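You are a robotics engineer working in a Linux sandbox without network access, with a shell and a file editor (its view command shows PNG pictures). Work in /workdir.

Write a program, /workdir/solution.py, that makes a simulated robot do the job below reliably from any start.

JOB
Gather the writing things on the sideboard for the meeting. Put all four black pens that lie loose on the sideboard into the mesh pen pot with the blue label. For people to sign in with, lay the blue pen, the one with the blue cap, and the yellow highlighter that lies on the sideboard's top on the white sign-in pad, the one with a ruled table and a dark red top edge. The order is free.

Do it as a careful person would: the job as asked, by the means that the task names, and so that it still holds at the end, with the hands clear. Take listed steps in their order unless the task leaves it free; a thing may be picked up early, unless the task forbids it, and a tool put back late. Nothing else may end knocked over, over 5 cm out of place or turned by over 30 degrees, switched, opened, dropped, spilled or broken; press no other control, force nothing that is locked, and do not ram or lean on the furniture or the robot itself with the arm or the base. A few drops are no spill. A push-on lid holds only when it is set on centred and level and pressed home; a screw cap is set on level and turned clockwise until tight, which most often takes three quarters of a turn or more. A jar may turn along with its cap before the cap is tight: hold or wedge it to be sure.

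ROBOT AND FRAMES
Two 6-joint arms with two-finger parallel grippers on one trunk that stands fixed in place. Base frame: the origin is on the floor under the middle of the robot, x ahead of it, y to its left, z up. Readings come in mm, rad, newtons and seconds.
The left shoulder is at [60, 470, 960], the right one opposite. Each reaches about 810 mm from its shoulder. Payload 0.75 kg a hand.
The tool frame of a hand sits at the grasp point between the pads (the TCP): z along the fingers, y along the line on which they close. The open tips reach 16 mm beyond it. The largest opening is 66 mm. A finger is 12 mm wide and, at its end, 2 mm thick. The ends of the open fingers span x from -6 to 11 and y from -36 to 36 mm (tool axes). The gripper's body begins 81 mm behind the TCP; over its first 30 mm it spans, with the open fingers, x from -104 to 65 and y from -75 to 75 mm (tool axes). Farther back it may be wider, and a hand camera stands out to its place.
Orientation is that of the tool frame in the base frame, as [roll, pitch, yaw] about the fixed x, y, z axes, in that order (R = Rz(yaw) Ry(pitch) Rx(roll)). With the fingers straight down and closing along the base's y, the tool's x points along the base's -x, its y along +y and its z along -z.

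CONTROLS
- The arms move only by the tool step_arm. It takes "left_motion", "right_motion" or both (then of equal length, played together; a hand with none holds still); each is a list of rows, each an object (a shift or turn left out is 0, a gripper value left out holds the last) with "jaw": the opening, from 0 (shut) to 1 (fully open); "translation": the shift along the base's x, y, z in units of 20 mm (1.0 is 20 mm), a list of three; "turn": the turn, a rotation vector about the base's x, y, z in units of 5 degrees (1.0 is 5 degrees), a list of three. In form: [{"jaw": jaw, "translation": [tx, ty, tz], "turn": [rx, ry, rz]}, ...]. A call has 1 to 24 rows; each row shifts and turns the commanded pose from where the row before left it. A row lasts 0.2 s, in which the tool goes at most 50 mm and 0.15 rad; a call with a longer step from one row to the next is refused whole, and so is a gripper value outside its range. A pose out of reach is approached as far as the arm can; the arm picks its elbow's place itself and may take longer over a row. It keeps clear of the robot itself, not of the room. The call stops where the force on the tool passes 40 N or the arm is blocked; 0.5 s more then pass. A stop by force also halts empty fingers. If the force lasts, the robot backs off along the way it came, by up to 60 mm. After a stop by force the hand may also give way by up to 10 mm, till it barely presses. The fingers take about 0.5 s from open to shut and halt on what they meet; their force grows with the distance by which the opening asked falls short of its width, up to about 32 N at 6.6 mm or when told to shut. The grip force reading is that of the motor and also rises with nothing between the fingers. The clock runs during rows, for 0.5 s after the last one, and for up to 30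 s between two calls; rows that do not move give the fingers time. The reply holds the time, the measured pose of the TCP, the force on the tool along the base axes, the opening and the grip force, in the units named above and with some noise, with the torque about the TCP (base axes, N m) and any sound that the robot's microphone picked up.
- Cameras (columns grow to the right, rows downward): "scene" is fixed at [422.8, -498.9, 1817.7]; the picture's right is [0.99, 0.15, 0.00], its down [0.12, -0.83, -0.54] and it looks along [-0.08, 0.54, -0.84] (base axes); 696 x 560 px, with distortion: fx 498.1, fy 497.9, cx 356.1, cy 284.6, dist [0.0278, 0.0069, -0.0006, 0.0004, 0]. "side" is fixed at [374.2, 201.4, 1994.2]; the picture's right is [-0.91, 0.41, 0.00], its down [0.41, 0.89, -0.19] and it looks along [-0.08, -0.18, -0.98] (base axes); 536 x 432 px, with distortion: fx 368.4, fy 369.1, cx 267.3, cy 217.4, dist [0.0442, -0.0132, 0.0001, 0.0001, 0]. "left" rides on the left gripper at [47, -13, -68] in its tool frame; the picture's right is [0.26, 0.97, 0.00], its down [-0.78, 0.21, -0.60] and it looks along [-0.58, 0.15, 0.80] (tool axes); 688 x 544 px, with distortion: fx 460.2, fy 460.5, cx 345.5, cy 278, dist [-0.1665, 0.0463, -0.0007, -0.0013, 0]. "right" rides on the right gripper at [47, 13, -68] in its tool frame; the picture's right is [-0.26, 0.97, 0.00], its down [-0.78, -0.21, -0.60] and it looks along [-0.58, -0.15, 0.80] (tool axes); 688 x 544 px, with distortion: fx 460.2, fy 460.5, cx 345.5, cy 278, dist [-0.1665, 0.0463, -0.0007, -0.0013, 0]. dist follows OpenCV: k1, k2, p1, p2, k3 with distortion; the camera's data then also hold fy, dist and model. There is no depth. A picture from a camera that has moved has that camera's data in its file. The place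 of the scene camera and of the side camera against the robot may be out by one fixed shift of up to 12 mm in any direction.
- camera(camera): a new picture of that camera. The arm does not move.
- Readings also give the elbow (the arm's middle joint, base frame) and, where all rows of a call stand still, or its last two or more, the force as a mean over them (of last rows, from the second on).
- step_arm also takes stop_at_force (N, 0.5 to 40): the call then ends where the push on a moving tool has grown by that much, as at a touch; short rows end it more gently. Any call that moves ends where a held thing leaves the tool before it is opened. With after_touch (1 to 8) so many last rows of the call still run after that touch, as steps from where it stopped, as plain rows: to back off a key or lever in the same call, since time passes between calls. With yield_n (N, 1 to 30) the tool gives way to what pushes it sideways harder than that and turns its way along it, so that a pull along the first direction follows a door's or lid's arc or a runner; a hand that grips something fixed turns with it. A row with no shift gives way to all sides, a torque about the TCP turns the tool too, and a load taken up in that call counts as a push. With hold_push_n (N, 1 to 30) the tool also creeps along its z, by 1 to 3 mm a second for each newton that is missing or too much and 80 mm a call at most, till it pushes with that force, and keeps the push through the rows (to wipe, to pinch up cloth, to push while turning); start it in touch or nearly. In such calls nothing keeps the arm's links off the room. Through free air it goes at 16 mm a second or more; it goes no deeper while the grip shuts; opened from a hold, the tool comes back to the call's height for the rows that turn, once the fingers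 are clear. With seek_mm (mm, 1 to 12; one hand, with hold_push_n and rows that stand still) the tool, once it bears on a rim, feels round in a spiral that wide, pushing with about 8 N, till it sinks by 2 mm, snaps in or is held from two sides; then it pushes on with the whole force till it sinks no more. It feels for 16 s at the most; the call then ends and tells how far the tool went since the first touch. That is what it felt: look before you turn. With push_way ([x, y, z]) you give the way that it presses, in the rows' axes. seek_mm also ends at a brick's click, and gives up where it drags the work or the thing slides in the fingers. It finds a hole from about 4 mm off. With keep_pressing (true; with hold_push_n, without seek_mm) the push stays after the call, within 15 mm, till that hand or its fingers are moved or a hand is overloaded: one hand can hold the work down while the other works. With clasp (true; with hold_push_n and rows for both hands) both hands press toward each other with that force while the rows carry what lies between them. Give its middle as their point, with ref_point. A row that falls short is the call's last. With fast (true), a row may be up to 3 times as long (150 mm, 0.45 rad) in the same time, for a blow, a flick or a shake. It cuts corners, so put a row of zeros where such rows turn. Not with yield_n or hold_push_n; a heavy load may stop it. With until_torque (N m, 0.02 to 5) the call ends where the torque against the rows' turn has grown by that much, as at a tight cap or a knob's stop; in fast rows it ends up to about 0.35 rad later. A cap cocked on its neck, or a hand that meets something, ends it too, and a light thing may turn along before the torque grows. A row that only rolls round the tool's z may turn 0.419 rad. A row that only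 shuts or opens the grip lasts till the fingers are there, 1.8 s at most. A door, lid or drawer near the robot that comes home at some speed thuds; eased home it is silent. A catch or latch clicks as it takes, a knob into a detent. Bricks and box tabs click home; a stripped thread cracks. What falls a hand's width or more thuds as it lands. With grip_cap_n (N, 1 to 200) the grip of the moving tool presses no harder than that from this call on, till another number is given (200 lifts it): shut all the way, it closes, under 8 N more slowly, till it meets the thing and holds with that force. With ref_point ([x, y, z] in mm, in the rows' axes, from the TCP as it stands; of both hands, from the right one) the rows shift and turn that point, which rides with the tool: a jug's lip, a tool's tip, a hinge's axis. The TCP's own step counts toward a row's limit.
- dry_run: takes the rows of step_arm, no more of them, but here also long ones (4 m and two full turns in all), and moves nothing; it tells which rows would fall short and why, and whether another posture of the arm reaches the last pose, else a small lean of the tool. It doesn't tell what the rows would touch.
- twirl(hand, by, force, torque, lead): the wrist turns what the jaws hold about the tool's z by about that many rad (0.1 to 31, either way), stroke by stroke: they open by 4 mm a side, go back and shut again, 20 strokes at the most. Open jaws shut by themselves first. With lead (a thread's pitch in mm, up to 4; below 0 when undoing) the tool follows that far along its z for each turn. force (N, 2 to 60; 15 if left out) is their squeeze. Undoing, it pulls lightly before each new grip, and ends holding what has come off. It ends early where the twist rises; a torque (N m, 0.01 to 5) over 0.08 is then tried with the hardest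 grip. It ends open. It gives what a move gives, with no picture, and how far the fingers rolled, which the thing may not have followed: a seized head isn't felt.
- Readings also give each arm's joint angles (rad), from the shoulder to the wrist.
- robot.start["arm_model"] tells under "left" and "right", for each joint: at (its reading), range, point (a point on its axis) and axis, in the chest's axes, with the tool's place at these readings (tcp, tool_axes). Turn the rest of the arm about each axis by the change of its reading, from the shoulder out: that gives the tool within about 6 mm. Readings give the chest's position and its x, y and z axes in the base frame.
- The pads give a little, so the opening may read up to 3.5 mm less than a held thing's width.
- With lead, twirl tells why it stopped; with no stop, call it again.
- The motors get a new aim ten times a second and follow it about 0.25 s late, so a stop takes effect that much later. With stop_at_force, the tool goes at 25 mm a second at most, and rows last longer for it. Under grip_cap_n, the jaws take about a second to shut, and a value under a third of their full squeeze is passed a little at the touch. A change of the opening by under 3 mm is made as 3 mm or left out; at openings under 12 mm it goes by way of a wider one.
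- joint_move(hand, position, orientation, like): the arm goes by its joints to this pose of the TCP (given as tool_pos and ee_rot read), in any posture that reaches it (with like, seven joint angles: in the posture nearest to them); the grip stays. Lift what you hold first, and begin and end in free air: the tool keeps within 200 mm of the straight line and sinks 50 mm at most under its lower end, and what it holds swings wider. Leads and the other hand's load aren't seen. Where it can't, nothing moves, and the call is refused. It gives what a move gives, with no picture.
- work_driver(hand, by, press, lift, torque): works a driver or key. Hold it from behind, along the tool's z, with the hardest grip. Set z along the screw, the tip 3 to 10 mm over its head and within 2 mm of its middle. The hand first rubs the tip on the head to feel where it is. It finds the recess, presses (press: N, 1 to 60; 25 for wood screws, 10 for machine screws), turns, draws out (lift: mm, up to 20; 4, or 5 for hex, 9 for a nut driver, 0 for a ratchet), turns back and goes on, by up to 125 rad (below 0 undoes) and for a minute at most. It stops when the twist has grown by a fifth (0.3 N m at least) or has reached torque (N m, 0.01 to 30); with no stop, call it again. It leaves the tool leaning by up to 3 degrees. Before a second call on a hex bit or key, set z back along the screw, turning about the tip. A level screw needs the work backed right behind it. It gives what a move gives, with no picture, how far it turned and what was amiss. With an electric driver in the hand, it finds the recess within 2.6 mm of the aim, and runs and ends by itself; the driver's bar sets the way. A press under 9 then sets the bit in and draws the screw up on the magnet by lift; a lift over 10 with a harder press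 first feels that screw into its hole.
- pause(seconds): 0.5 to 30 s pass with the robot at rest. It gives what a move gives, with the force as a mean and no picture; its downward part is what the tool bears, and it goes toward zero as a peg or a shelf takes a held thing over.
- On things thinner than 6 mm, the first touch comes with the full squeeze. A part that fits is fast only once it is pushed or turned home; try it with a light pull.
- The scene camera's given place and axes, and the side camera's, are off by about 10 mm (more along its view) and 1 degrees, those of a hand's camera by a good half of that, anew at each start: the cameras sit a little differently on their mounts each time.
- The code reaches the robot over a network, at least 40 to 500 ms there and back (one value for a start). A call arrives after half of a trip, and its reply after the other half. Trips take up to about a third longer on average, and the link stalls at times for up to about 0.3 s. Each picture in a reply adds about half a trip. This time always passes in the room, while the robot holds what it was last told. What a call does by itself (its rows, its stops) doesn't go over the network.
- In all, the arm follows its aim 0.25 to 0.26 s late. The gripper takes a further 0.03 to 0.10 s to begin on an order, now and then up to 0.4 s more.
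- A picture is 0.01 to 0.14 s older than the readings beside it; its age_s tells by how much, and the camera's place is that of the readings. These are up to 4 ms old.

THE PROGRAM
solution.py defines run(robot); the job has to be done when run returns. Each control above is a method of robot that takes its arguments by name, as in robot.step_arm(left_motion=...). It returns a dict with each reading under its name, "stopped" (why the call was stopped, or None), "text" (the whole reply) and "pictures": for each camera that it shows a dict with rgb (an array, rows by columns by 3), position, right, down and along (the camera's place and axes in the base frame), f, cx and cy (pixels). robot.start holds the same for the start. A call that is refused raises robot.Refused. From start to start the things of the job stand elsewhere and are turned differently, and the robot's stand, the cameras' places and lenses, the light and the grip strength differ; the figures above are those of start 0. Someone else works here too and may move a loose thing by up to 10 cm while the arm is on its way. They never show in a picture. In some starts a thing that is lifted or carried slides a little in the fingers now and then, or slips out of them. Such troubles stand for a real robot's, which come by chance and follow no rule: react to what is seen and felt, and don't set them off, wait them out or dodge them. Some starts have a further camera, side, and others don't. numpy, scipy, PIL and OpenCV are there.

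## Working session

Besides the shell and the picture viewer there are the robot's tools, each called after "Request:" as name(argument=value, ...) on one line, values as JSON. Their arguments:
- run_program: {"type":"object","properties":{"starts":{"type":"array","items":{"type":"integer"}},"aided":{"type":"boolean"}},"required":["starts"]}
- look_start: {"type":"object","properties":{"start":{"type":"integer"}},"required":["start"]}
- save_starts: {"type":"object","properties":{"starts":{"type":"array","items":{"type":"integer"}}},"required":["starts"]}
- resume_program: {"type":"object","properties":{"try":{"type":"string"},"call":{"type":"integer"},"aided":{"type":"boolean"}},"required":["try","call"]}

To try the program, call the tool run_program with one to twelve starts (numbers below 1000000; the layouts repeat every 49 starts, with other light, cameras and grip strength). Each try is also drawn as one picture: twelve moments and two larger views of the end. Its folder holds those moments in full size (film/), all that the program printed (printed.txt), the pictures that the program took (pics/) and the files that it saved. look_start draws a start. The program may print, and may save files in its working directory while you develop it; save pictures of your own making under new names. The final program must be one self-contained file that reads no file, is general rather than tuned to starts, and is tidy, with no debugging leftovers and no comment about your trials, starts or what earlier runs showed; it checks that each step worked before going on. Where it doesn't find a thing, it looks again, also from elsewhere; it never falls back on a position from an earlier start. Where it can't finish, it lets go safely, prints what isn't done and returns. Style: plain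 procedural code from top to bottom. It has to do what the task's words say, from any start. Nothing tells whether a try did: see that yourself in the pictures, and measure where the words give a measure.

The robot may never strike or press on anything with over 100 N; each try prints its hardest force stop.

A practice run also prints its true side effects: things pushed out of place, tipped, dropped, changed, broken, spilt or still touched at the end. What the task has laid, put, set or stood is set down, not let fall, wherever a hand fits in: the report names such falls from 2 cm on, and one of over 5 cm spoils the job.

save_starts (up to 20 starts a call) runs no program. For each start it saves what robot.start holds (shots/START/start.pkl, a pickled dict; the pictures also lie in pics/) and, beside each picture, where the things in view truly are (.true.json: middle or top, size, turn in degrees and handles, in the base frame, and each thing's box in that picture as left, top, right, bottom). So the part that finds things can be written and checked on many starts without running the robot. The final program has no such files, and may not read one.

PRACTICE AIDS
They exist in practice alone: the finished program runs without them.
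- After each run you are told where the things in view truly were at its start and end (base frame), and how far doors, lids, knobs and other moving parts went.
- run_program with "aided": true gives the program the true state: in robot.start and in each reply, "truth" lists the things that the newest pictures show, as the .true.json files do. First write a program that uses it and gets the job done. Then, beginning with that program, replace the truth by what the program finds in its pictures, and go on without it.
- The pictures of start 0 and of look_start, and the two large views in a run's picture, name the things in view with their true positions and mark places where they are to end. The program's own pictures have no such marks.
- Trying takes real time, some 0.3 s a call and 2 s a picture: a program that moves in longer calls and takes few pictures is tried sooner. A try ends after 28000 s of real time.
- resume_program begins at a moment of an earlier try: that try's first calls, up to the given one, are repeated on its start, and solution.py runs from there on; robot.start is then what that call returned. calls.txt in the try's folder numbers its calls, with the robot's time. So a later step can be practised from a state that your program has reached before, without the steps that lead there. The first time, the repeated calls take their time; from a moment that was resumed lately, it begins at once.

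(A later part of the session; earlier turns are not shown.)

```bash
cd /workdir; cat src/c_move.py src/d_calib.py src/e_find.py
```

```text
# ---------------------------------------------------------------- moving

def play(hand, rows, **options):
    for first in range(0, len(rows), 24):
        state["reading"] = state["robot"].step_arm(**{hand + "_motion": rows[first:first + 24]}, **options)
        if state["reading"]["stopped"]:
            state[hand]["play"] = np.zeros(6)
            raise Trouble(f"the {hand} arm was {state['reading']['stopped']}")


def rows_along(path, pace):
    """Rows that follow a finely spaced path of poses by at most pace mm each."""
    lengths = [max(np.linalg.norm(b[:3, 3] - a[:3, 3]) / pace, np.linalg.norm(rotvec_between(a, b)) / 0.11, 1e-6)
               for a, b in zip(path, path[1:])]
    done = np.r_[0, np.cumsum(lengths)]
    stops = [path[i] for i in np.searchsorted(done, np.linspace(0, done[-1], int(done[-1]) + 2) - 1e-9)]
    return [{"translation": ((b[:3, 3] - a[:3, 3]) / 20).tolist(), "turn": (rotvec_between(a, b) / (5 * DEG)).tolist()}
            for a, b in zip(stops, stops[1:])]


def straight_path(start, end, count):
    shift, rotvec = end[:3, 3] - start[:3, 3], rotvec_between(start, end)
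    return [pose(start[:3, 3] + t * shift, t * rotvec) @ pose(-start[:3, 3]) @ start for t in np.linspace(0, 1, count)]


def move(hand, tool, pace=30.0, straight=True, jaw=None, **options):
    """Bring the tool to a true pose, and lead each joint by its friction."""
    arm, start, now, goal = state[hand], read_pose(hand), read_joints(hand), joints_for(hand, tool)
    shape = arm["shape"]
    last_stretch = goal - (inverse(shape, straight_path(start, forward(shape, goal), 5)[-2]) if straight else now)
    way = np.clip(last_stretch / (0.0005 if straight else 0.002), -1, 1)
    aim = np.clip(goal + (np.sign(way) * JOINT_PLAY - arm["play"]) * abs(way), *arm["limits"].T)
    if straight:
        rows = rows_along(straight_path(start, forward(shape, aim), 201), pace)
    else:
        rows = rows_along([forward(shape, q) for q in np.linspace(now, aim, 401)], pace)
    if jaw is not None:
        rows[0]["jaw"] = jaw / JAW_MAX
    play(hand, rows + [{}], **options)
    reached = read_joints(hand)
    held = np.clip(arm["play"] + aim - reached, -JOINT_PLAY, JOINT_PLAY)
    arm["play"] = np.where((abs(reached - now) > 0.002) & (abs(way) == 1), way * JOINT_PLAY, held)
    if np.linalg.norm(true_pose(hand)[:3, 3] - tool[:3, 3]) > 45:
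        raise Trouble(f"the {hand} arm didn't get there")


def hand_points(opening):
    """Points all over the hand, in its tool frame."""
    boxes = [np.stack(np.meshgrid(*[np.linspace(a, b, 2 + int((b - a) / 18)) for a, b in zip(*box)]), -1).reshape(-1, 3)
             for box in HAND_BOXES]
    fingers = (np.linspace(FINGER_CUTS[0], FINGER_CUTS[1], 6).reshape(-1, 3), FINGER_CUTS[2])
    fingers = np.concatenate(fingers) + (0, opening / 2, 0)
    return np.concatenate(boxes + [fingers, fingers * (1, -1, 1)])


def viewing_pose(hand, target, distance, yaw, pitch, roll=0.0):
    """The tool's pose in which its camera sees the target between the fingertips, from that distance."""
    camera = state[hand]["mount"][:3, 3]
    ray = np.array([0, 0, TIP_Z]) - camera
    return hand_pose(target, yaw, pitch, roll) @ pose(-camera - ray * distance / np.linalg.norm(ray))


def bearing(hand, point):
    offset = np.asarray(point)[:2] - state[hand]["shape"][:2]
    return np.arctan2(offset[1], offset[0])


# ---------------------------------------------------------------- calibration

def pose_gap(first, second):
    """Shift and turn from the first pose to the second, in the first one's axes."""
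    gap = np.linalg.inv(first) @ second
    return np.r_[gap[:3, 3], cv2.Rodrigues(gap[:3, :3])[0].ravel()]


def view_misfit(view, errors):
    hand = view["hand"]
    return view["weight"] @ pose_gap(view["traced"], pose_at(hand, view["q"], errors) @ mount_pose(hand, errors))


def fit_arm(hand):
    """Fit the arm's errors to its views of the pad and of its own fingertips. Returns the worst view's misfit."""
    arm = state[hand]

    def misfit(errors):
        parts = [view_misfit(view, errors) for view in arm["views"]] + [errors / ARM_SPREAD]
        if arm["tips"] is not None:
            parts.append((project(arm["views"][0], TIP_CORNERS, mount_pose(hand, errors)) - arm["tips"]).ravel())
        return np.concatenate(parts)

    arm["errors"] = least_squares(misfit, arm["errors"], x_scale=ARM_SPREAD, loss="soft_l1", f_scale=3, max_nfev=20).x
    return max(np.linalg.norm(view_misfit(view, arm["errors"])) for view in arm["views"])


def note_pad(view, camera):
    """Trace the pad in a hand camera's picture. Tells whether its lines agree."""
    view["traced"], covariance, share = trace_pad(view, camera, state["pad"])
    covariance = covariance + np.diag([0.8 ** 2] * 3 + [(0.2 * DEG) ** 2] * 3)
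    view["weight"] = np.linalg.inv(np.linalg.cholesky(covariance))
    return share >= 0.8


def high_enough(points):
    """Tells whether these points pass above whatever may stand beside the pad."""
    local = apply(np.linalg.inv(state["pad"]), points)
    beside = (abs(local[:, 1]) > PAD_HALF[1] + 110) & (local[:, 0] > -PAD_HALF[0] - 30)
    return (local[:, 2] > np.where(beside, TALLEST, 100)).all()


def calibration_poses(hand, count):
    """Reachable poses that look at the pad, as different from each other as may be."""
    ahead, points = bearing(hand, state["pad"][:3, 3]), hand_points(JAW_MAX)
    middle = state["pad"][:3, 3] - 25 * np.array([np.cos(ahead), np.sin(ahead), 0])
    options = [viewing_pose(hand, middle, distance, ahead + yaw * DEG, pitch * DEG, roll * DEG)
               for distance, pitch, yaw, roll in itertools.product(
                   (330, 260, 400), (0, 10, -15, 20, -30, 30), (0, -25, 25, -50, 50), (0, -18, 18))]
    options = [tool for tool in options if joint_margin(hand, tool) > 0.08 and high_enough(apply(tool, points))]
    if len(options) < count:
        raise Trouble(f"the {hand} arm can't look at the pad")
    joints = np.array([joints_for(hand, tool) for tool in options]) * (2, 2, 2, 1, 1.5, 0.7)
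    chosen = [0]
    while len(chosen) < count:
        chosen.append(np.linalg.norm(joints[:, None] - joints[chosen], axis=2).min(1).argmax())
    order = [chosen.pop(0)]
    while chosen:
        order.append(chosen.pop(np.linalg.norm(joints[chosen] - joints[order[-1]], axis=1).argmin()))
    return [options[i] for i in order]


def calibrate(hand, count):
    """Look at the pad from several poses and fit the arm to what it sees. Tells whether all agrees."""
    arm, pictures = state[hand], []
    arm.update(views=[], tips=None, errors=np.zeros(18))
    for tool in calibration_poses(hand, count):
        move(hand, tool, straight=False, jaw=JAW_MAX)
        pictures.append(look(hand))
        if note_pad(pictures[-1], catch_pad(pictures[-1], state["pad"])):
            arm["views"].append(pictures[-1])
            fit_arm(hand)
    if len(arm["views"]) < 5:
        return False
    arm["tips"] = find_finger_tips(pictures)
    return arm["tips"] is not None and fit_arm(hand) < 5


# ---------------------------------------------------------------- finding things

def colour_layers(view):
    """Brightness, its square and blueness, each only where the picture is free, and that mask."""
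    if "layers" not in view:
        red, green, blue = cv2.split(cv2.GaussianBlur(log_colours(view), (0, 0), 0.6))
        light = (red + green + blue) / 3
        view["layers"] = np.dstack([light, light ** 2, blue - red, np.ones_like(red)]) * view["free"][..., None]
    return view["layers"]


def strip_reader(flat, step):
    """Gives a function that reads, for every cell, the brightness, roughness and blueness of a strip near it."""
    means = {}

    def strip(first, last, aside=0.0, width=3.0):
        size = (2 * int((last - first) / step / 2) + 1, 2 * int(width / step / 2) + 1)
        if size not in means:
            light, square, blue, free = cv2.split(cv2.blur(flat, size, borderType=cv2.BORDER_CONSTANT))
            free = np.where(free > 0.7, free, np.nan)
            means[size] = np.array([light / free, np.sqrt(abs(square / free - (light / free) ** 2)), blue / free])
        return np.roll(means[size], (-round(aside / step), -round((first + last) / 2 / step)), (1, 2))
    return strip


def pen_score(strip):
    """How well a gel pen fits with its tail at a cell: a white stub in an even grey barrel, then a darker grip."""
    stub, barrel, grip = strip(8, 27), strip(35, 77), strip(90, 109)
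    wall = np.maximum(strip(8, 27, -4.5, 1)[0], strip(8, 27, 4.5, 1)[0])
    flank = np.fmax(*(abs(strip(90, 109, side * 9) - grip)[[0, 2]].T @ (1, 3) for side in (-1, 1))).T
    cues = [(stub[0] - barrel[0]) / 0.3, (stub[0] - wall) / 0.2, (barrel[0] - grip[0]) / 0.2, flank / 0.3,
            (0.85 - stub[0] + barrel[0]) / 0.25, (barrel[2] - stub[2] + 0.02) / 0.05]
    return np.clip(np.min(cues, axis=0), -1, 1) + 0.4 - 4 * barrel[1] - 1.5 * stub[1] - grip[1]


def pen_outline(strip):
    """How sharply a gel pen's edges show with its tail at a cell."""
    score = strip(24, 29)[0] - strip(32, 37)[0] + 1
    for side in (-1, 1):
        score += strip(8, 27, side * 1.5, 2)[0] - strip(8, 27, side * 4, 2)[0]
        for first in (3, 30, 57, 84):
            inner, outer = (strip(first, first + 27, side * aside, 2)[2] for aside in (3.5, 6))
            score += 2 * np.nan_to_num(np.minimum(inner - outer, 0.2))
    return score


def search(view, score, frame, reach, yaws, step):
    """Score a thing at all places within reach of a frame, at these turns. Returns (score, pose) pairs, best first."""
    flat = sample(colour_layers(view), plane_pixels(view, frame, [reach + 130] * 2, step))
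    middle, cells, rim, found = flat.shape[0] // 2, int(reach / step), int(14 / step), []
    corner = middle - cells - rim
    for yaw in yaws:
        warp = cv2.getRotationMatrix2D((middle, middle), yaw / DEG, 1) - [[0, 0, corner]] * 2
        turned = cv2.warpAffine(flat, warp, (len(flat) - corner, 2 * (cells + rim) + 1))
        scores = np.nan_to_num(score(strip_reader(turned, step)), nan=-9)[rim:-rim, rim:rim + 2 * cells + 1]
        for row, column in np.argwhere((scores > 0.2) & (scores == cv2.dilate(scores, np.ones((5, 5))))):
            found.append((scores[row, column], yaw, (column - cells) * step, (row - cells) * step))
    return [(value, frame @ turn("z", yaw) @ pose((x, y, 0))) for value, yaw, x, y in sorted(found, reverse=True)[:200]]


def distinct(found):
    """Of finds that lie on one another, keep the best."""
    kept = []
    for value, place in found:
        ends = apply(place, [(20, 0, 0), (100, 0, 0)])
        if all((np.linalg.norm(ends - apply(other, [(20, 0, 0), (100, 0, 0)]), axis=1) > 7.5).all() for _, other in kept):
            kept.append((value, place))
    return kept


def axis_points(kind, place):
    return apply(place, np.linspace((0, 0, 0), (LENGTH[kind], 0, 0), 31))


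def middle_of(thing):
    return apply(thing["place"], (LENGTH[thing["kind"]] / 2, 0, 0))


def on_pad(points, margin=0.0):
    return (abs(apply(np.linalg.inv(state["pad"]), points)[..., :2]) < PAD_HALF - margin).all()


def on_top(point):
    """Tells whether a point is over the sideboard, which is little deeper than the pad is long."""
    return -20 < apply(np.linalg.inv(state["top"]), point)[0] + PAD_HALF[0] < 2 * PAD_HALF[0] + 40


def settle(view, kind, place):
    """Slide the ends of a find along their rays to the height at which they rest on the top or on the pad."""
    points, camera = axis_points(kind, place), view["pose"][:3, 3]
    heights = [state["table"] + RADIUS[kind] + PAD_THICK * (on_pad(points[15]) or on_pad(points[end])) for end in (0, -1)]
    first, last = (camera + (end - camera) * (height - camera[2]) / (end[2] - camera[2])
                   for end, height in zip(points[[0, -1]], heights))
    x, y, z = last - first
    return pose(first) @ turn("z", np.arctan2(y, x)) @ turn("y", -np.arctan2(z, np.hypot(x, y)))


def pen_kind(view, place):
    """Tell a pen by the colour of its cap, or by that of its refill where the cap is hidden. Red ones give None."""
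    _, _, blueness, free = sample(colour_layers(view), project(view, axis_points(BLACK, place))[None])[0].T
    stub, refill, cap = (blueness[part].sum() / free[part].sum() if free[part].mean() > 0.1 else np.nan
                         for part in (slice(2, 6), slice(8, 16), slice(25, 30)))
    tint = 2 * (refill - stub) if np.isnan(cap) else cap - stub
    return BLUE if tint > 0.35 else BLACK if tint > -0.35 else None


def pens_in(view, middle, reach):
    frame, pens = pose((*middle[:2], state["table"] + RADIUS[BLACK] + PAD_THICK * on_pad(middle))), []
    for score, place in distinct(search(view, pen_score, frame, reach, np.arange(0, 360, 3) * DEG, 1.5))[:8]:
        if score > 0.5:
            sharper = search(view, pen_outline, settle(view, BLACK, place), 3, np.arange(-3, 3.1, 0.5) * DEG, 0.5)
            if sharper and pen_kind(view, sharper[0][1]):
                pens.append({"kind": pen_kind(view, sharper[0][1]), "place": sharper[0][1], "score": score})
    return pens


def highlighters_in(view, middle, reach):
    """Yellow sticks that have a highlighter's size at the height of the top."""
    frame, half = pose((*middle[:2], state["table"] + RADIUS[YELLOW])), int(reach + LENGTH[YELLOW] / 2)
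    pixels = plane_pixels(view, frame, (half, half), 1.0)
    red, green, blue = cv2.split(cv2.GaussianBlur(sample(log_colours(view), pixels), (0, 0), 1.0))
    yellow = (green - blue > 0.6) & (abs(red - green - 0.05) < 0.3) & (sample(view["free"], pixels) > 0.99)
    labels, _ = ndimage.label(cv2.morphologyEx(np.uint8(yellow), cv2.MORPH_CLOSE, np.ones((5, 5))))
    found = []
    for label in np.nonzero(np.bincount(labels.ravel())[1:] > 1000)[0] + 1:
        cells = np.argwhere(labels == label)[:, ::-1] - half
        variances, axes = np.linalg.eigh(np.cov(cells.T))
        width, length = np.sqrt(12 * variances)
        if -14 < length - LENGTH[YELLOW] < 30 and width < 36:
            yaw = np.arctan(axes[1, 1] / (axes[0, 1] or 1e-9))
            place = frame @ pose((*cells.mean(0), 0), (0, 0, yaw)) @ pose((-LENGTH[YELLOW] / 2, 0, 0))
            found.append({"kind": YELLOW, "place": settle(view, YELLOW, place), "score": 1.0})
    return found


def pot_scores(view, middle, reach):
    """For cells 2 mm apart round a place: how well a black foot ring and rim fit, and how much of them is in sight."""
    offsets, border = np.arange(-reach, reach + 1, 2), 27
    foot, rim = (sample(colour_layers(view), plane_pixels(view, pose((*middle[:2], state["table"] + height)),
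                                                          [reach + 2 * border] * 2, 2)) for height in (3, POT_HEIGHT - 2))
    foot, rim = (np.where(flat[..., 3] > 0.99, flat[..., 0], np.nan) for flat in (foot, rim))
    to_camera = view["pose"][:2, 3] - np.dstack(np.meshgrid(middle[0] + offsets, middle[1] + offsets))
    score, seen = np.zeros((2, len(offsets), len(offsets)))

    def ring(flat, outside):
        column, row = np.round(outward * (POT_RADIUS + outside) / 2).astype(int) + border
        return flat[row:row + len(offsets), column:column + len(offsets)]

    for angle in np.arange(0, 360, 10) * DEG:
        outward = np.array([np.cos(angle), np.sin(angle)])
        foot_edge = np.minimum(ring(foot, 3), ring(foot, 8)) - np.minimum(ring(foot, -1.5), ring(foot, -3.5))
        rim_edge = np.fmax(ring(rim, 6), ring(rim, -8)) - ring(rim, -1)
        cue = np.where(to_camera @ outward > -0.1 * (view["pose"][2, 3] - state["table"]), foot_edge / 0.5, rim_edge / 0.25)
        score += np.nan_to_num(np.clip(cue, -1, 1))
        seen += np.isfinite(cue)
    return score / 36, seen / 36


def pots_in(views, middle, reach, least):
    """Where pots stand round a place by all these pictures together, the best fit first."""
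    score, seen = np.sum([pot_scores(view, middle, reach) for view in views], axis=0)
    fit = cv2.GaussianBlur(score / np.maximum(seen, 0.65), (0, 0), 0.7)
    peaks = np.argwhere((fit > least) & (fit == ndimage.maximum_filter(fit, 41)))
    places = [middle[:2] + 2 * peak[::-1] - reach for peak in sorted(peaks, key=lambda peak: -fit[tuple(peak)])]
    return [at for at in places if on_top((*at, state["table"]))]


def label_blue(views, at):
    """The largest share of a pot's wall that shows blue in one of these pictures."""
    angles, heights = np.meshgrid(np.arange(0, 360, 6) * DEG, np.arange(10, 36, 4))
    wall = np.dstack([at[0] + 41.5 * np.cos(angles), at[1] + 41.5 * np.sin(angles), state["table"] + heights])
    return max((sample(colour_layers(view), project(view, wall))[..., 2] > 0.7).mean() for view in views)


def pot_size(pot):
    return FULL_POT if pot["full"] else (POT_RADIUS, POT_HEIGHT)


def without_pots(view):
    """The same picture, with the pots and what stands in them no longer counted as free."""
    free, angles = view["free"].copy(), np.arange(0, 360, 15) * DEG
    circle = np.c_[np.cos(angles), np.sin(angles), 0 * angles]
    for pot in state["pots"]:
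        radius, height = pot_size(pot)
        outline = np.r_[circle * (POT_RADIUS - 3), circle * radius + (0, 0, height)] + (*pot["at"], state["table"])
        if (apply(np.linalg.inv(view["pose"]), outline)[:, 2] > 20).all():
            cv2.fillConvexPoly(free, cv2.convexHull(project(view, outline).astype(np.int32)), 0)
    return {**{key: value for key, value in view.items() if key != "layers"}, "free": free}
```

```bash
cd /workdir; cat src/g_plan.py src/h_act.py
```

```text
# ---------------------------------------------------------------- planning

def raised(frame, height):
    return pose((0, 0, height)) @ frame


def clearance(points, pots=None):
    """How far points keep from the wall and from the pots, which are taken as solids."""
    gaps = [WALL - apply(np.linalg.inv(state["top"]), points)[:, 0].max()]
    for pot in state["pots"] if pots is None else pots:
        radius, height = pot_size(pot)
        gaps.append(np.maximum(np.linalg.norm(points[:, :2] - pot["at"], axis=1) - radius,
                               points[:, 2] - state["table"] - height).min())
    return min(gaps)


def straying(points):
    """How deep points reach into the space far beside the pad, where other things may stand."""
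    x, y, z = apply(np.linalg.inv(state["top"]), points).T
    return max(0.0, np.min([abs(y) - 280, np.maximum(x + 60, np.minimum(x + 180, abs(y) - 390)), TALLEST - z], axis=0).max())


def grip_on(kind, along, pitch, flip=False, roll=0.0):
    """The tool's pose in a lying thing's frame, with the fingertips down at the surface that it lies on."""
    corner = (0.85 + 5.15 * np.clip(pitch / (20 * DEG), -1, 1), 0, TIP_Z)
    lift = (RADIUS[kind] + 3.3) * abs(np.sin(roll)) - RADIUS[kind]
    tip = (along, -lift * np.tan(roll) * (-1 if flip else 1), lift)
    return hand_pose(tip, np.pi * flip, pitch, roll) @ pose(np.negative(corner))


def tool_merit(hand, tool, pots=None):
    """1 where a pose at the surface, also when lifted, is well within reach and clear; below 0 where it won't do."""
    margin = min(joint_margin(hand, raised(tool, height)) for height in (0, 35))
    if margin < 0.04:
        return -1.0
    points = apply(tool, state["hand points"])
    over_top = points[state["hand points"][:, 2] < -60, 2].min() - state["table"]
    return (min((margin - 0.04) / 0.16, (clearance(points, pots) - 8) / 12, (over_top - 13) / 6, 1.0)
            * (1 - min(straying(points), 100) / 125))


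def side_gaps(thing, along):
    """Free room for a finger on a thing's right and on its left at a place along it."""
    to_thing = np.linalg.inv(thing["place"])
    points = [np.c_[apply(to_thing, axis_points(other["kind"], other["place"]))[:, :2], np.full(31, RADIUS[other["kind"]])]
              for other in state["things"] if other is not thing]
    if not on_pad(apply(thing["place"], (along, 0, 0))):
        edge = apply(to_thing @ state["pad"], pad_marks(False)[0])
        points.append(np.c_[edge[:, :2], np.full(len(edge), 3.0)])
    x, y, size = np.concatenate(points + [np.zeros((0, 3))]).T
    gaps = abs(y) - size - RADIUS[thing["kind"]]
    return [np.min(gaps[(abs(x - along) < 14) & (side * y > 0)], initial=30.0) for side in (-1, 1)]


def pick_plans(hand, thing, alongs, pitches, flips, pots=None):
    """Ways to pick a thing up, best first. The first of the places along it and of the pitches are liked best."""
    plans = []
    for along, pitch, flip, roll in itertools.product(alongs, pitches, flips, (0, -11, 11, -20, 20)):
        grip = grip_on(thing["kind"], along, pitch * DEG, flip, roll * DEG)
        merit = tool_merit(hand, thing["place"] @ grip, pots)
        if merit > 0:
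            merit -= ((roll / 25) ** 2 + abs(along - alongs[0]) / 200 + abs(pitch - pitches[0]) / 300
                      + max(0, 8 - min(side_gaps(thing, along))) / 50)
            plans.append({"hand": hand, "thing": thing, "grip": grip, "merit": merit, "along": along,
                          "angles": (np.pi * flip, pitch * DEG, roll * DEG)})
    return sorted(plans, key=lambda plan: -plan["merit"])


def best_of(plans):
    return max(filter(None, plans), key=lambda plan: plan["merit"], default=None)


def stand_in_pot(hand, grip):
    """The best pose for a pen, held like this, cap down in the pot and leaning away from the hand; and its merit."""
    pot, best = state["pots"][0], (0.0, None)
    pots = [dict(pot, full=False)] + state["pots"][1:]
    aside = (12, -12, 0)[min(state["in pot"], 2)]
    for swing, lean in itertools.product((0, -15, 15, -30, 30, -45, 45, 60, 75), (15, 8, 20)):
        floor = pose((*pot["at"], state["table"] + POT_FLOOR + 4), (0, 0, heading(state["top"]) + swing * DEG))
        place = floor @ pose((-14, aside, 0)) @ turn("y", (90 + lean) * DEG) @ pose((-LENGTH[BLACK], 0, 0), (np.pi, 0, 0))
        margin = min(joint_margin(hand, raised(place @ grip, height)) for height in (0, 60, POT_HEIGHT + 20))
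        points = apply(place @ grip, state["hand points"])
        merit = (min((margin - 0.05) / 0.15, (clearance(points, pots) - 5) / 10, 1.0)
                 * (1 - abs(swing) / 300 - abs(lean - 15) / 100 - min(straying(points), 50) / 100))
        best = max(best, (merit, place), key=lambda option: option[0])
    return best


def nearer_hand(point):
    return min(HANDS, key=lambda hand: np.linalg.norm(state[hand]["shape"][:2] - point[:2]))


def plan_into_pot(pen):
    """Take a pen by its tail and stand it in the pot. The plan keeps clear of pens that may stand there by then."""
    hand, plans = nearer_hand(state["pots"][0]["at"]), []
    for plan in pick_plans(hand, pen, (24, 17), (35, 25), (False,), [dict(pot, full=True) for pot in state["pots"]])[:4]:
        merit, place = stand_in_pot(hand, plan["grip"])
        if place is not None:
            plans.append(dict(plan, merit=plan["merit"] + merit - 1, place=place, into="pot"))
    return best_of(plans)


def pad_places(thing):
    """Places on the pad that are clear of the other things, each with its distance from the pad's edge."""
    kind, to_pad = thing["kind"], np.linalg.inv(state["pad"])
    taken = [axis_points(other["kind"], to_pad @ other["place"])[::2] for other in state["things"] if other is not thing]
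    taken = np.concatenate(taken + [[(1e4, 0, 0)]])
    for x, y, yaw in itertools.product((-68, -50, -25, 0, 40), range(-80, 81, 16), range(-180, 180, 15)):
        place = pose((x, y, RADIUS[kind]), (0, 0, yaw * DEG)) @ pose((-LENGTH[kind] / 2, 0, 0))
        points = axis_points(kind, place)[::3]
        inside = (PAD_HALF - abs(points[:, :2])).min()
        if inside > 0 and np.linalg.norm(points[:, None] - taken, axis=2).min() > 30:
            yield state["pad"] @ place, inside


def plan_onto_pad(thing, places):
    """The best way for either hand to carry a thing to one of these (cost, place) pairs."""
    middle, best = LENGTH[thing["kind"]] / 2, None
    alongs = middle + np.array([0, -13, 13] if thing["kind"] == YELLOW else [-4, -22, 22])
    for hand in HANDS:
        for plan in pick_plans(hand, thing, alongs, (0, -12, 15, 30, 38, 45), (False, True)):
            for cost, place in sorted(places, key=lambda option: option[0]):
                if best and plan["merit"] - cost < best["merit"] + 0.03:
                    break
                merit = tool_merit(hand, place @ plan["grip"])
                if merit > 0:
                    best = best_of([best, dict(plan, merit=plan["merit"] + merit - 1 - cost, place=place, into="pad")])
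    return best


def plan_regrip(pen):
    """Lay a pen on the pad where its tail can be taken well."""
    hand, grip, places = nearer_hand(state["pots"][0]["at"]), grip_on(BLACK, 24, 35 * DEG), []
    for place, inside in pad_places(pen):
        merit = tool_merit(hand, place @ grip) if inside > 20 and place[0, 0] > 0.8 else 0
        if merit > 0.6:
            swing = wrapped(heading(place) - heading(state["pad"]))
            places.append((1 - merit + np.linalg.norm(place[:2, 3] - state["pots"][0]["at"]) / 1000 + abs(swing) / 3, place))
    return plan_onto_pad(pen, places)


def plan_signing(thing):
    """Lay a thing near the pad's middle. A place at its edge serves only to hand the thing on."""
    places = []
    for place, inside in pad_places(thing):
        off_middle = np.linalg.norm(middle_of(dict(thing, place=place)) - state["pad"][:3, 3])
        swing = wrapped(heading(place) - heading(thing["place"]))
        if inside > 20 or not on_pad(middle_of(thing)):
            places.append((off_middle / 250 + abs(swing) / 8 + max(0, 30 - inside) / 40, place))
    return plan_onto_pad(thing, places)


def things_of(kind):
    return [thing for thing in state["things"] if thing["kind"] == kind]


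def laid_out(kind):
    return any(on_pad(axis_points(kind, thing["place"]), RADIUS[kind] + 4) for thing in things_of(kind))


def next_plan():
    """First free the awkward black pens while the pot is empty, then fill the pot, and at last lay out the pad."""
    if state["pots"]:
        direct = [(pen, plan_into_pot(pen)) for pen in things_of(BLACK)]
        awkward = [pen for pen, plan in direct if not plan or (plan["merit"] < 0.3 and not on_pad(middle_of(pen)))]
        plan = best_of(map(plan_regrip, awkward)) or best_of(plan for _, plan in direct)
        if plan:
            return plan
    for kind in (YELLOW, BLUE):
        plan = not laid_out(kind) and best_of(map(plan_signing, things_of(kind)))
        if plan:
            return plan
    return None


# ---------------------------------------------------------------- getting about

def opening(hand):
    return state["reading"][hand + "_opening"]


def lifted(hand, tool, way):
    """A pose raised by so much, or by as much as the arm reaches."""
    while way > 0 and joint_margin(hand, raised(tool, way)) < 0.03:
        way -= 10
    return raised(tool, max(way, 0))


def clear_swing(hand, tool, carried):
    """The ends of the lowest swing from here to a pose that keeps the hand and its load clear."""
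    points = np.concatenate([hand_points(opening(hand)), carried])
    for height in range(0, 320, 20):
        ends = [lifted(hand, end, state["table"] + height - apply(end, points)[:, 2].min()) for end in (true_pose(hand), tool)]
        swept = [apply(pose_at(hand, q), points) for q in np.linspace(*(joints_for(hand, end) for end in ends), 20)]
        gaps = [min(clearance(each), each[:, 2].min() - state["table"] - 15) for each in swept]
        strays = [straying(each) for each in swept]
        if min(gaps) > 5 and min(gaps[3:-3]) > 18 and max(strays) <= max(strays[0], strays[-1]) + 5:
            return ends
    raise Trouble("there is no clear way")


def travel(hand, tool, carried=np.zeros((0, 3)), jaw=None):
    """Go to a pose by a way that keeps the hand, and the points that it carries, clear of the things."""
    start, end = clear_swing(hand, tool, carried)
    if start[2, 3] > true_pose(hand)[2, 3] + 3:
        move(hand, start)
    move(hand, end, straight=False, jaw=jaw)
    if end[2, 3] > tool[2, 3] + 3:
        move(hand, tool)


def viewpoint(hand, target, distance, yaw, pitch, roll=0.0):
    """The clear, reachable pose nearest to the one asked for from which a hand's camera sees the target."""
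    points, best = hand_points(JAW_MAX), (np.inf, None)
    for farther, swing, tip, lean in itertools.product((0, 30, 70), (0, -15, 15, -35, 35), (0, -10, 10, -20, 20, 35), (0, -12, 12)):
        cost = farther / 3 + abs(swing) + abs(tip) + abs(lean)
        if cost < best[0]:
            tool = viewing_pose(hand, target, distance + farther, yaw + swing * DEG, pitch + tip * DEG, roll + lean * DEG)
            placed = apply(tool, points)
            if joint_margin(hand, tool) > 0.06 and clearance(placed) > 15 and placed[:, 2].min() > state["table"] + 40:
                best = min(best, (cost + straying(placed) / 2, tool), key=lambda option: option[0])
    if best[1] is None:
        raise Trouble(f"the {hand} hand can't look there")
    return best[1]


def other_hand(hand):
    return HANDS[1 - HANDS.index(hand)]


def station(hand, tool):
    if np.linalg.norm(true_pose(hand)[:3, 3] - tool[:3, 3]) > 35:
        travel(hand, tool, jaw=JAW_MAX)


def rest(hand):
    """Draw a hand back, high and clear of the sideboard."""
    station(hand, hand_pose(state[hand]["shape"][:3] + (170, 0, 240)))


def watch(hand):
    """Hold a hand over its own side of the pad, with its camera looking across to the other side."""
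    side = 1 if hand == "left" else -1
    station(hand, viewpoint(hand, apply(state["top"], (-90, -side * 280, 70)), 560, heading(state["top"]) - side * 80 * DEG, 38 * DEG))


# ---------------------------------------------------------------- keeping track

def room_views():
    return [look(name) for name in state["robot"].start["pictures"] if name not in HANDS]


def follow_pad(view):
    """Check the pad's place in a hand camera's picture, and find it anew if it was moved."""
    if find_edges(view, view["pose"], state["pad"], 2, True)[1] > 200 and trace_pad(view, view["pose"], state["pad"])[2] < 0.6:
        for pad in [state["pad"]] + [match_pad(each) for each in room_views()]:
            camera, _, share = trace_pad(view, catch_pad(view, pad), pad)
            if share > 0.7:
                pad = view["pose"] @ np.linalg.inv(camera) @ pad
                state["pad"] = pose((*pad[:2, 3], state["table"] + PAD_THICK), (0, 0, heading(pad)))
                return


def find_pots(views):
    """List the pots in these pictures, the blue-labelled one first. Without that one, the list is left empty."""
    places = pots_in(views, state["top"][:3, 3], 460, 0.55)
    blue = [label_blue(views, at) for at in places]
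    state["pots"] = []
    if max(blue, default=0) > 0.02:
        state["pots"] = [{"at": places[i], "full": bool(rank or state["in pot"])} for rank, i in enumerate(np.argsort(blue)[::-1])]


def follow_pots(view):
    """Note which pots a picture shows, and where one has been moved to."""
    for pot in state["pots"]:
        pot["seen"] = bool(pots_in([view], pot["at"], 8, 0.55))
        for at in pots_in([view], pot["at"], 120, 0.72):
            if all(np.linalg.norm(at - other["at"]) > (8 if other is pot else 60) for other in state["pots"]):
                pot.update(at=at, seen=True)
            break


def apart(thing, other):
    ends = [axis_points(each["kind"], each["place"])[[4, 26], :2] for each in (thing, other)]
    return np.linalg.norm(ends[0] - ends[1], axis=1).max()


def notice(view, middle, reach):
    """Bring what is known of the pad, the pots and the loose things up to date from a hand camera's picture."""
    follow_pad(view)
    follow_pots(view)
    view, known = without_pots(view), state["things"]
    found = [thing for thing in pens_in(view, middle, reach) + highlighters_in(view, middle, reach) if on_top(middle_of(thing))
             and (thing["score"] > state["least score"] or any(apart(thing, old) < 8 for old in known))]
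    unseen = [old for old in known if np.linalg.norm(old["place"][:2, 3] - middle[:2]) > reach - 5
              or sample(view["free"], project(view, axis_points(old["kind"], old["place"]))[None]).min() < 0.99]
    state["things"] = found + [old for old in unseen if all(apart(old, thing) > 9 for thing in found)]
    return found


def survey(spot, swing=0.0):
    """Look at a spot on the top from above with the nearer hand."""
    hand = "left" if apply(np.linalg.inv(state["top"]), spot)[1] > 0 else "right"
    rest(other_hand(hand))
    travel(hand, viewpoint(hand, spot, 280, heading(state["top"]) + swing, 0.0), jaw=JAW_MAX)
    view = look(hand)
    notice(view, spot, 180)
    return view


# ---------------------------------------------------------------- handling

def set_jaw(hand, width):
    play(hand, [{"jaw": width / JAW_MAX}, {}])


def holds(plan):
    return -4.0 < opening(plan["hand"]) - 2 * RADIUS[plan["thing"]["kind"]] < 3.5


def check_hold(plan):
    if not holds(plan):
        raise Trouble(f"the {plan['thing']['kind']} isn't in the fingers")


def load_of(plan):
    return axis_points(plan["thing"]["kind"], np.linalg.inv(plan["grip"]))


def look_closely(plan):
    """Look at a thing from just above its grip, and take its place from that picture."""
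    hand, thing, (yaw, pitch, roll) = plan["hand"], plan["thing"], plan["angles"]
    target = middle_of(thing) - 20 * thing["place"][:3, 0] * (thing["kind"] == BLACK)
    travel(hand, viewpoint(hand, target, 185, heading(thing["place"]) + yaw, min(pitch, 25 * DEG), roll), jaw=JAW_MAX)
    found = [each for each in notice(look(hand), target, 95) if each["kind"] == thing["kind"] and apart(each, thing) < 15]
    if not found:
        state["things"] = [each for each in state["things"] if each is not thing]
        raise Trouble(f"the {thing['kind']} isn't where it was")
    plan["thing"] = min(found, key=lambda each: apart(each, thing))
    if tool_merit(hand, plan["thing"]["place"] @ plan["grip"]) < -0.3:
        raise Trouble(f"the way to the {thing['kind']} is no longer clear")


def pick(plan):
    """Come down astride a lying thing, shut the fingers on it and lift it."""
    hand, thing = plan["hand"], plan["thing"]
    room = [np.clip((gap - 2.0) / 2, 0.7, 5.0) for gap in side_gaps(thing, plan["along"])]
    tool = thing["place"] @ pose((0, (room[1] - room[0]) / 2, 0)) @ plan["grip"]
    move(hand, raised(tool, 30), pace=20, jaw=2 * RADIUS[thing["kind"]] + sum(room))
    for height in (21, 13, -1.5 - 1.5 * min(state["misses"], 3)):
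        move(hand, raised(tool, height), pace=8)
    state["things"] = [each for each in state["things"] if each is not thing]
    state["misses"] += 1
    set_jaw(hand, 0)
    check_hold(plan)
    move(hand, raised(true_pose(hand), 25), pace=10)
    check_hold(plan)
    state["misses"] = 0


def lay(plan):
    """Lay a held thing down and draw the fingers off it."""
    hand, kind, tool = plan["hand"], plan["thing"]["kind"], plan["place"] @ plan["grip"]
    travel(hand, raised(tool, 28), load_of(plan))
    for height in (17, 8, -0.5):
        check_hold(plan)
        move(hand, raised(tool, height), pace=8)
    set_jaw(hand, 2 * RADIUS[kind] + 8)
    state["things"].append({"kind": kind, "place": plan["place"]})
    move(hand, lifted(hand, true_pose(hand), 45), pace=15)


def hover_over_pot(plan):
    """Bring a held pen over the pot's opening, until the other hand's camera shows that the pot is still there."""
    hand, pot = plan["hand"], state["pots"][0]
    for _ in range(3):
        before, (_, place) = pot["at"], stand_in_pot(hand, plan["grip"])
        if place is None:
            break
        outward = place[:3, 0] * (1, 1, 0) / np.linalg.norm(place[:2, 0])
        way = [pose(-height / 11 * outward) @ raised(place @ plan["grip"], height) for height in (POT_HEIGHT + 15, 60, 20, 0)]
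        travel(hand, way[0], load_of(plan))
        check_hold(plan)
        follow_pots(look(other_hand(hand)))
        if pot["seen"] and pot["at"] is before:
            return way[1:]
    raise Trouble("the pot isn't in sight or in reach")


def insert(plan):
    """Stand a held pen in the pot and draw the hand back."""
    hand = plan["hand"]
    for tool in hover_over_pot(plan):
        move(hand, tool, pace=15)
        check_hold(plan)
    set_jaw(hand, 30)
    state["in pot"] += 1
    state["pots"][0]["full"] = True
    move(hand, raised(true_pose(hand), 30) @ pose((0, 0, -30)), pace=15)


def let_go(plan):
    """After a trouble, lay down what is still held, on the pad or else where it lay, and lift the fingers clear."""
    hand, thing = plan["hand"], plan["thing"]
    if holds(plan) and state["reading"][hand + "_finger_force"] > 15:
        places = [place for place, inside in pad_places(thing) if inside > 20] + [thing["place"]]
        lay(dict(plan, place=max(places, key=lambda place: tool_merit(hand, place @ plan["grip"]) + place[0, 0] / 5)))
    else:
        set_jaw(hand, min(max(opening(hand) + 6, 20), JAW_MAX))
        move(hand, lifted(hand, true_pose(hand), 40), pace=15)


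def carry_out(plan):
    hand = plan["hand"]
    (watch if plan["into"] == "pot" else rest)(other_hand(hand))
    look_closely(plan)
    try:
        pick(plan)
        (insert if plan["into"] == "pot" else lay)(plan)
    except Trouble:
        let_go(plan)
        raise
    if plan["into"] == "pad":
        plan["thing"] = state["things"][-1]
        look_closely(plan)
```

```bash
cd /workdir; cat src/y_main.py src/z_wrap.py dev.py build.sh; cat t28.py; ls runs
```

```text
# ---------------------------------------------------------------- the job

def take_bearings():
    """Find the pad with a room camera and calibrate both arms on it."""
    for attempt in range(4):
        views = room_views()
        state["pad"] = match_pad(views[attempt % len(views)])
        state["top"] = raised(state["pad"], -PAD_THICK)
        state["table"] = state["top"][2, 3]
        for hand in HANDS:
            rest(other_hand(hand))
            if not calibrate(hand, 7 + attempt):
                rest(hand)
                break
        else:
            return
    raise Trouble("the arms couldn't be calibrated on the pad")


def look_for_pots(views):
    """Add a look across the pad from either side to these pictures, and find the pots in them."""
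    for hand in HANDS:
        rest(other_hand(hand))
        watch(hand)
        views.append(look(hand))
        find_pots(views)
        if state["pots"]:
            return


def missing():
    """Tells whether a thing of the job is unaccounted for."""
    return len(things_of(BLACK)) + state["in pot"] < BLACK_PENS or not things_of(BLUE) or not things_of(YELLOW)


def search_top(near, attempt):
    """Look along the top, outward from a place, until all things are found. Each attempt looks from another side."""
    ahead, swing = ((-50, 0), (20, 20), (-70, -20))[attempt % 3]
    spots = apply(state["top"], [(ahead, y, 0) for y in (-280, -170, -40, 110, 260, 410, 520)])
    state["least score"] = 0.7 if attempt < 2 else 0.6
    views = []
    for spot in sorted(spots, key=lambda spot: np.linalg.norm(spot - near)):
        if not missing() and state["pots"]:
            break
        try:
            views.append(survey(spot, swing * DEG))
        except Trouble as trouble:
            print(f"A look failed: {trouble}.")
    if not state["pots"]:
        look_for_pots(views)


def left_to_do():
    todo = [f"the {kind} isn't on the pad" for kind in (BLUE, YELLOW) if not laid_out(kind)]
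    loose = max(len(things_of(BLACK)), BLACK_PENS - state["in pot"])
    return todo + [f"{loose} of the black pens weren't put into the pot"] * (loose > 0)


def work():
    take_bearings()
    for view in state["left"]["views"] + state["right"]["views"]:
        place_view(view)
    look_for_pots(state["left"]["views"] + state["right"]["views"])
    near, searches = apply(state["top"], (0, 100, 0)), 0
    for _ in range(MOST_STEPS):
        try:
            if (missing() or not state["pots"]) and searches < 3:
                searches += 1
                search_top(near, searches - 1)
                continue
            plan = next_plan()
            if plan is None:
                for spot in apply(state["top"], [(-50, -200, 0), (-30, 20, 0)]):
                    survey(spot)
                if next_plan() is None and not (missing() and searches < 3):
                    return
                continue
            near, searches = middle_of(plan["thing"]), searches * missing()
            carry_out(plan)
        except Trouble as trouble:
            print(f"Trying again, as {trouble}.")


def run(robot):
    state.update({"robot": robot, "reading": robot.start, "pots": [], "things": [], "in pot": 0, "misses": 0,
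                  "hand points": hand_points(20)})
    for hand in HANDS:
        set_up_arm(hand, robot.start)
    try:
        work()
    except Trouble as trouble:
        print(f"Giving up, as {trouble}.")
    for hand in HANDS:
        rest(hand)
    print("Not done: " + "; ".join(left_to_do()) + "." if left_to_do() else "The job is done.")


import builtins, pickle, time, traceback
np.set_printoptions(linewidth=200, suppress=True, precision=2, legacy='1.25')
LOG = []
_out = open("out.txt", "w")
def dbg(*a):
    builtins.print(f"[{len(LOG)-1} t{state.get('reading', {}).get('t', 0):.0f}]", *a, file=_out, flush=True)
def print(*a):
    dbg("PRINT", *a); builtins.print(*a)
def snapshot():
    import copy
    s = {k: copy.deepcopy(v) for k, v in state.items() if k not in ("robot", "reading", "left", "right", "hand points") and "view" not in k}
    for h in HANDS:
        if h in state: s[h] = {k: copy.deepcopy(v) for k, v in state[h].items() if "view" not in k}
    return s
def rel(p):
    return apply(np.linalg.inv(state["top"]), p).round(1)
class Proxy:
    def __init__(self, robot):
        self.robot, self.start, self.Refused = robot, robot.start, robot.Refused
        LOG.append(dict(robot.start, call="start")); self.known = []; self.origin = np.zeros(3)
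        for t in robot.start.get("truth") or []:
            if t["name"] == "sign-in pad": self.origin = np.array(t["centre"]) - (0, 0, 4); dbg("true pad", t["centre"])
        self.note(robot.start.get("truth"), quiet=True)
    def note(self, truth, quiet=False):
        out = []
        for t in truth or []:
            if "tilt" not in t: continue
            c = np.array(t["centre"])
            if not any(n == t["name"] and np.abs(c - p).max() < 2.5 for n, p in self.known):
                self.known.append((t["name"], c))
                if t["name"] != "pen cap": out.append(f"{t['name'][:14]} {(c - self.origin).astype(int)} y{t['yaw']:.0f} t{t['tilt']}")
        if out: dbg("      TRUE", "; ".join(out))
    def __getattr__(self, name):
        def call(**kw):
            r = getattr(self.robot, name)(**kw)
            d = dict(r, call=name, kw=kw)
            if name == "camera":
                d["state"] = {k: v for k, v in state["reading"].items() if k not in ("pictures", "truth", "text")}
                d["snap"] = snapshot()
            LOG.append(d); self.note(r.get("truth"))
            if name == "step_arm":
                extra = [l for l in r["text"].split("\n") if "reach" in l or "sound" in l]
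                if extra or r["stopped"]: dbg("   !", r["stopped"], extra)
            return r
        return call
def _wrap(name, after):
    f = globals()[name]
    def g(*a, **k):
        r = f(*a, **k); after(r, *a, **k); return r
    globals()[name] = g
def _moved(r, hand, tool, *a, **k):
    t = true_pose(hand); rd = state["reading"]
    dbg("   move", hand, rel(tool[:3, 3]), "err", (t[:3, 3] - tool[:3, 3]).round(1), "dq", ((read_joints(hand) - joints_for(hand, tool)) * 1000).round().astype(int),
        "F", np.round(rd[hand + "_contact_force"]).astype(int), "open", rd[hand + "_opening"])
def _th(t):
    return f"{t['kind'][:5]} {t.get('score', 0):.2f} {rel(apply(t['place'], (67 if t['kind'] != YELLOW else 62, 0, 0)))} {heading(np.linalg.inv(state['top']) @ t['place']) / DEG:.0f}"
_wrap("move", _moved)
_wrap("set_jaw", lambda r, hand, w: dbg("   jaw", hand, w, opening(hand), state["reading"][hand + "_finger_force"]))
_wrap("calibrate", lambda r, hand, n: dbg("CALIBRATED", hand, r, len(state[hand]["views"]), state[hand]["errors"]))
_wrap("notice", lambda r, *a: dbg("  notice", a[0]["hand"], "|".join(map(_th, r)), "known", len(state["things"])))
_wrap("find_pots", lambda r, *a: dbg("POTS", [rel((*p["at"], 0))[:2] for p in state["pots"]]))
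_wrap("follow_pots", lambda r, *a: dbg("   pots", [(rel((*p["at"], 0))[:2], p["seen"]) for p in state["pots"]]))
_wrap("next_plan", lambda p: dbg("PLAN", p and (p["hand"], _th(p["thing"]), p["into"], _th(dict(p["thing"], place=p["place"])), round(p["merit"], 2), p["along"], (np.array(p["angles"]) / DEG).round())))
_run = run
def run(robot):
    try:
        _run(Proxy(robot))
    except Exception:
        dbg(traceback.format_exc()); raise
    finally:
        LOG.append({"call": "end", "snap": snapshot(), "views": {h: [{k: v for k, v in w.items() if k not in ("rgb", "log", "free", "layers")} for w in state[h]["views"]] for h in HANDS}})
        pickle.dump(LOG, open("log.pkl", "wb"))
import glob,pickle,json,sys,time
import numpy as np
np.set_printoptions(linewidth=200,suppress=True,precision=2)
exec(compile(''.join(open(f).read() for f in sorted(glob.glob('/workdir/src/[a-y]_*.py'))),'sol','exec'))
def load_start(s):
    st=pickle.load(open(f'/workdir/shots/{s}/start.pkl','rb')); state.clear(); state['reading']=st
    for h in HANDS: set_up_arm(h,st)
    return st
def truth(s):
    th={}
    for f in glob.glob(f'/workdir/shots/{s}/pics/*.true.json'):
        for t in json.load(open(f))['things']: th[(t['name'],tuple(t['centre']))]=t
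    return list(th.values())
def true_pad(s):
    return pose(np.array([t for t in truth(s) if t['name']=='sign-in pad'][0]['centre'])+(0,0,4))
def tile(ims,cols,out):
    h=max(i.shape[0] for i in ims); w=max(i.shape[1] for i in ims)
    ims=[np.pad(i if i.ndim==3 else np.dstack([i]*3),((0,h-i.shape[0]),(0,w-i.shape[1]),(0,0))) for i in ims]
    while len(ims)%cols: ims.append(np.zeros_like(ims[0]))
    cv2.imwrite(out,np.vstack([np.hstack(ims[i:i+cols]) for i in range(0,len(ims),cols)])[:,:,::-1].astype(np.uint8))
def load_run(run):
    L=pickle.load(open(f'/workdir/runs/{run}/log.pkl','rb')); state.clear(); state['reading']=L[0]
    for h in HANDS: set_up_arm(h,L[0])
    return L
def view_of(d):
    state['reading']=d.get('state',d); (c,p),=d['pictures'].items(); return make_view(c,p)
def restore(d):
    """State as it was at a logged camera call."""
    for k,v in d['snap'].items():
        if k in HANDS: state[k].update(v)
        else: state[k]=v
def final_views(run,hand=None):
    L=load_run(run); restore(L[-1]); out=[]
    for i,d in enumerate(L):
        if d['call']=='camera' and (hand is None or d['kw']['camera']==hand):
            v=view_of(d); v['i']=i; out.append(v)
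    return L,out
def ortho(v,centre,half,step=1.0,z=None):
    fr=pose((centre[0],centre[1],state['table']+5 if z is None else z)); px=plane_pixels(v,fr,half,step)
    im=sample(v['rgb'],px)*(0.4+0.6*sample(v['free'],px))[...,None]
    return np.ascontiguousarray(np.rot90(im[::-1])).astype(np.uint8)
def run_views(run):
    """Hand views of an aided run after calibration, each with the true pens in the world frame."""
    L=load_run(run); restore(L[-1]); tp=[t for t in L[0]['truth'] if t['name']=='sign-in pad'][0]
    if 'top' not in state: state['top']=state['pad']@pose((0,0,-8))
    G=state['top']@pose(-np.array(tp['centre'])+(0,0,4)); pad=state['pad']; out=[]
    for i,d in enumerate(L):
        if d['call']=='camera' and d['kw']['camera'] in HANDS and state[d['kw']['camera']]['tips'] is not None:
            v=view_of(d); v['i']=i; v['run']=run; v['pens']=[]; v['pad']=pad; v['top']=state['top']
            v['pots']=[{'at':apply(G,t['centre'])[:2],'full':True} for t in L[0]['truth'] if t['name']=='blue-labelled pen pot']+[{'at':apply(state['top'],(143,-148,0))[:2],'full':True}]
            for t in d['truth']:
                if t['name']=='gel pen' and abs(t['tilt']-90)<4 and t['centre'][2]<916:
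                    v['pens'].append((G@pose(t['centre'],(0,0,(t['yaw']-90)*DEG))@pose((-67,0,0))))
            v['caps']=[apply(G,t['centre']) for t in d['truth'] if t['name']=='pen cap']
            out.append(v)
    return out
#!/bin/bash
# usage: build.sh [extra.py]  -> development build with logging
cd /workdir; cat src/[a-y]_*.py $1 src/z_wrap.py > solution.py; python -m py_compile solution.py
from dev import *
ims=[]
for run in sys.argv[2:]:
  for v in run_views(run):
    for p in v['pens']:
        fr=sample(v['free'],project(v,axis_points(BLACK,p))[None])[0]
        d=np.linalg.norm(v['pose'][:3,3]-apply(p,(60,0,0)))
        if fr[:25].min()>0.99 and d<380 and (on_pad(apply(p,(60,0,0)))==(sys.argv[1]=='pad')):
            im=sample(v['rgb'],plane_pixels(v,p@pose((70,0,0)),(85,14),0.5)); im=np.clip(im*(200/np.percentile(im,90)),0,255).astype(np.uint8)
            cv2.putText(im,f"{run[9:]} {v['i']} {d:.0f}",(2,10),0,0.35,(255,0,0),1); ims.append(im)
print(len(ims)); tile([cv2.resize(i,None,fx=1.25,fy=1.25) for i in ims[::1+len(ims)//88]],4,'v/a.png')
003_start0
004_start0
004_start17
004_start7
005_start17
006_start12
006_start4
007_start0
008_start0
009_start1
009_start16
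009_start4
```

```bash
cd /workdir; python t28.py pad 009_start1 009_start16 008_start0; cp v/a.png v/pad.png; python t28.py wood 009_start1 009_start16 008_start0; cat t22.py; cat t26.py
```

```text
85
109
from dev import *
V=pickle.load(open('views.pkl','rb'))
T={'A':(-47,-154,0.6),'B':(-61,-166,0),'C':(-41,-190,0),'D':(-30,-205,-2),'blue':(-113,118,180)}
for v in V[::3]:
    v['free']=v['free'].astype(np.float32); pad=v['pad']; t=time.time()
    cam,cov,sh=trace_pad(v,v['pose'],pad)
    if sh>0.85 and np.sqrt(np.diag(cov))[:3].max()<1.5: v['pose']=cam
    f=distinct(search(v,pen_score,pad@pose((-50,-60,-3.3)),220,np.arange(0,360,3)*DEG,1.5)); t1=time.time()-t
    s=''
    for val,p in f[:6]:
        p=refine(v,p); l=np.linalg.inv(pad)@p; c=apply(l,(20,0,0))
        nm=[k for k,(x,y,a) in T.items() if np.all(abs(c-apply(pose((x,y,0),(0,0,a*DEG)),(-47,0,0)))[:2]<(10,5))]
        if nm: x,y,a=T[nm[0]]; e=c-apply(pose((x,y,0),(0,0,a*DEG)),(-47,0,0)); s+=' %s %.2f(%.0f %.1f %.1f)'%(nm[0],val,e[0],e[1],wrapped(heading(l)-a*DEG)/DEG)
        elif val>0.6: s+=' ??? %.2f(%.0f %.0f %.0f)'%(val,c[0],c[1],heading(l)/DEG)
    if s: print(v['run'][4:],v['hand'],v['i'],s)
    v.pop('layers'); v.pop('log')
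print(t1)
from dev import *
V=pickle.load(open('views.pkl','rb')); state['table']=900; ims=[]
for v in V:
    s=int(v['run'].split('start')[1]); pot=np.array([t for t in truth(s) if t['name']=='blue-labelled pen pot'][0]['centre'])
    v['free']=v['free'].astype(np.float32); pad=v['pad'][:3,3]; state['pad']=v['pad']
    sc,seen=pot_scores(v,pot,12)
    if seen[6,6]>0.45:
        sc=cv2.GaussianBlur(sc,(0,0),0.7); r,c=np.unravel_index(sc.argmax(),sc.shape); print(s,v['hand'][0],v['i'],round(sc.max(),2),round(seen[r,c],2),2*c-12,2*r-12)
        if v['hand']=='right':
            for z in (903,996):
                im=ortho(v,pot,(70,70),0.5,z=z); im=np.clip(im*(200/np.percentile(v['rgb'],80)),0,255).astype(np.uint8); cv2.circle(im,(140,140),88,(255,255,0),1); ims.append(im)
    pl=pose(pad+(-46,118,-3.3),(0,0,np.pi)); _,_,b,f=sample(colour_layers(v),project(v,axis_points(BLACK,pl))[None])[0].T
    if f[2:22].min()>0.9: print('      blue',s,v['hand'][0],v['i'],[round(float(b[p].sum()/max(f[p].sum(),1e-3)),2) for p in (slice(2,6),slice(8,16),slice(25,30))],f[25:30].mean().round(2))
    v.clear()
tile(ims[:24],6,'v/a.png')
```

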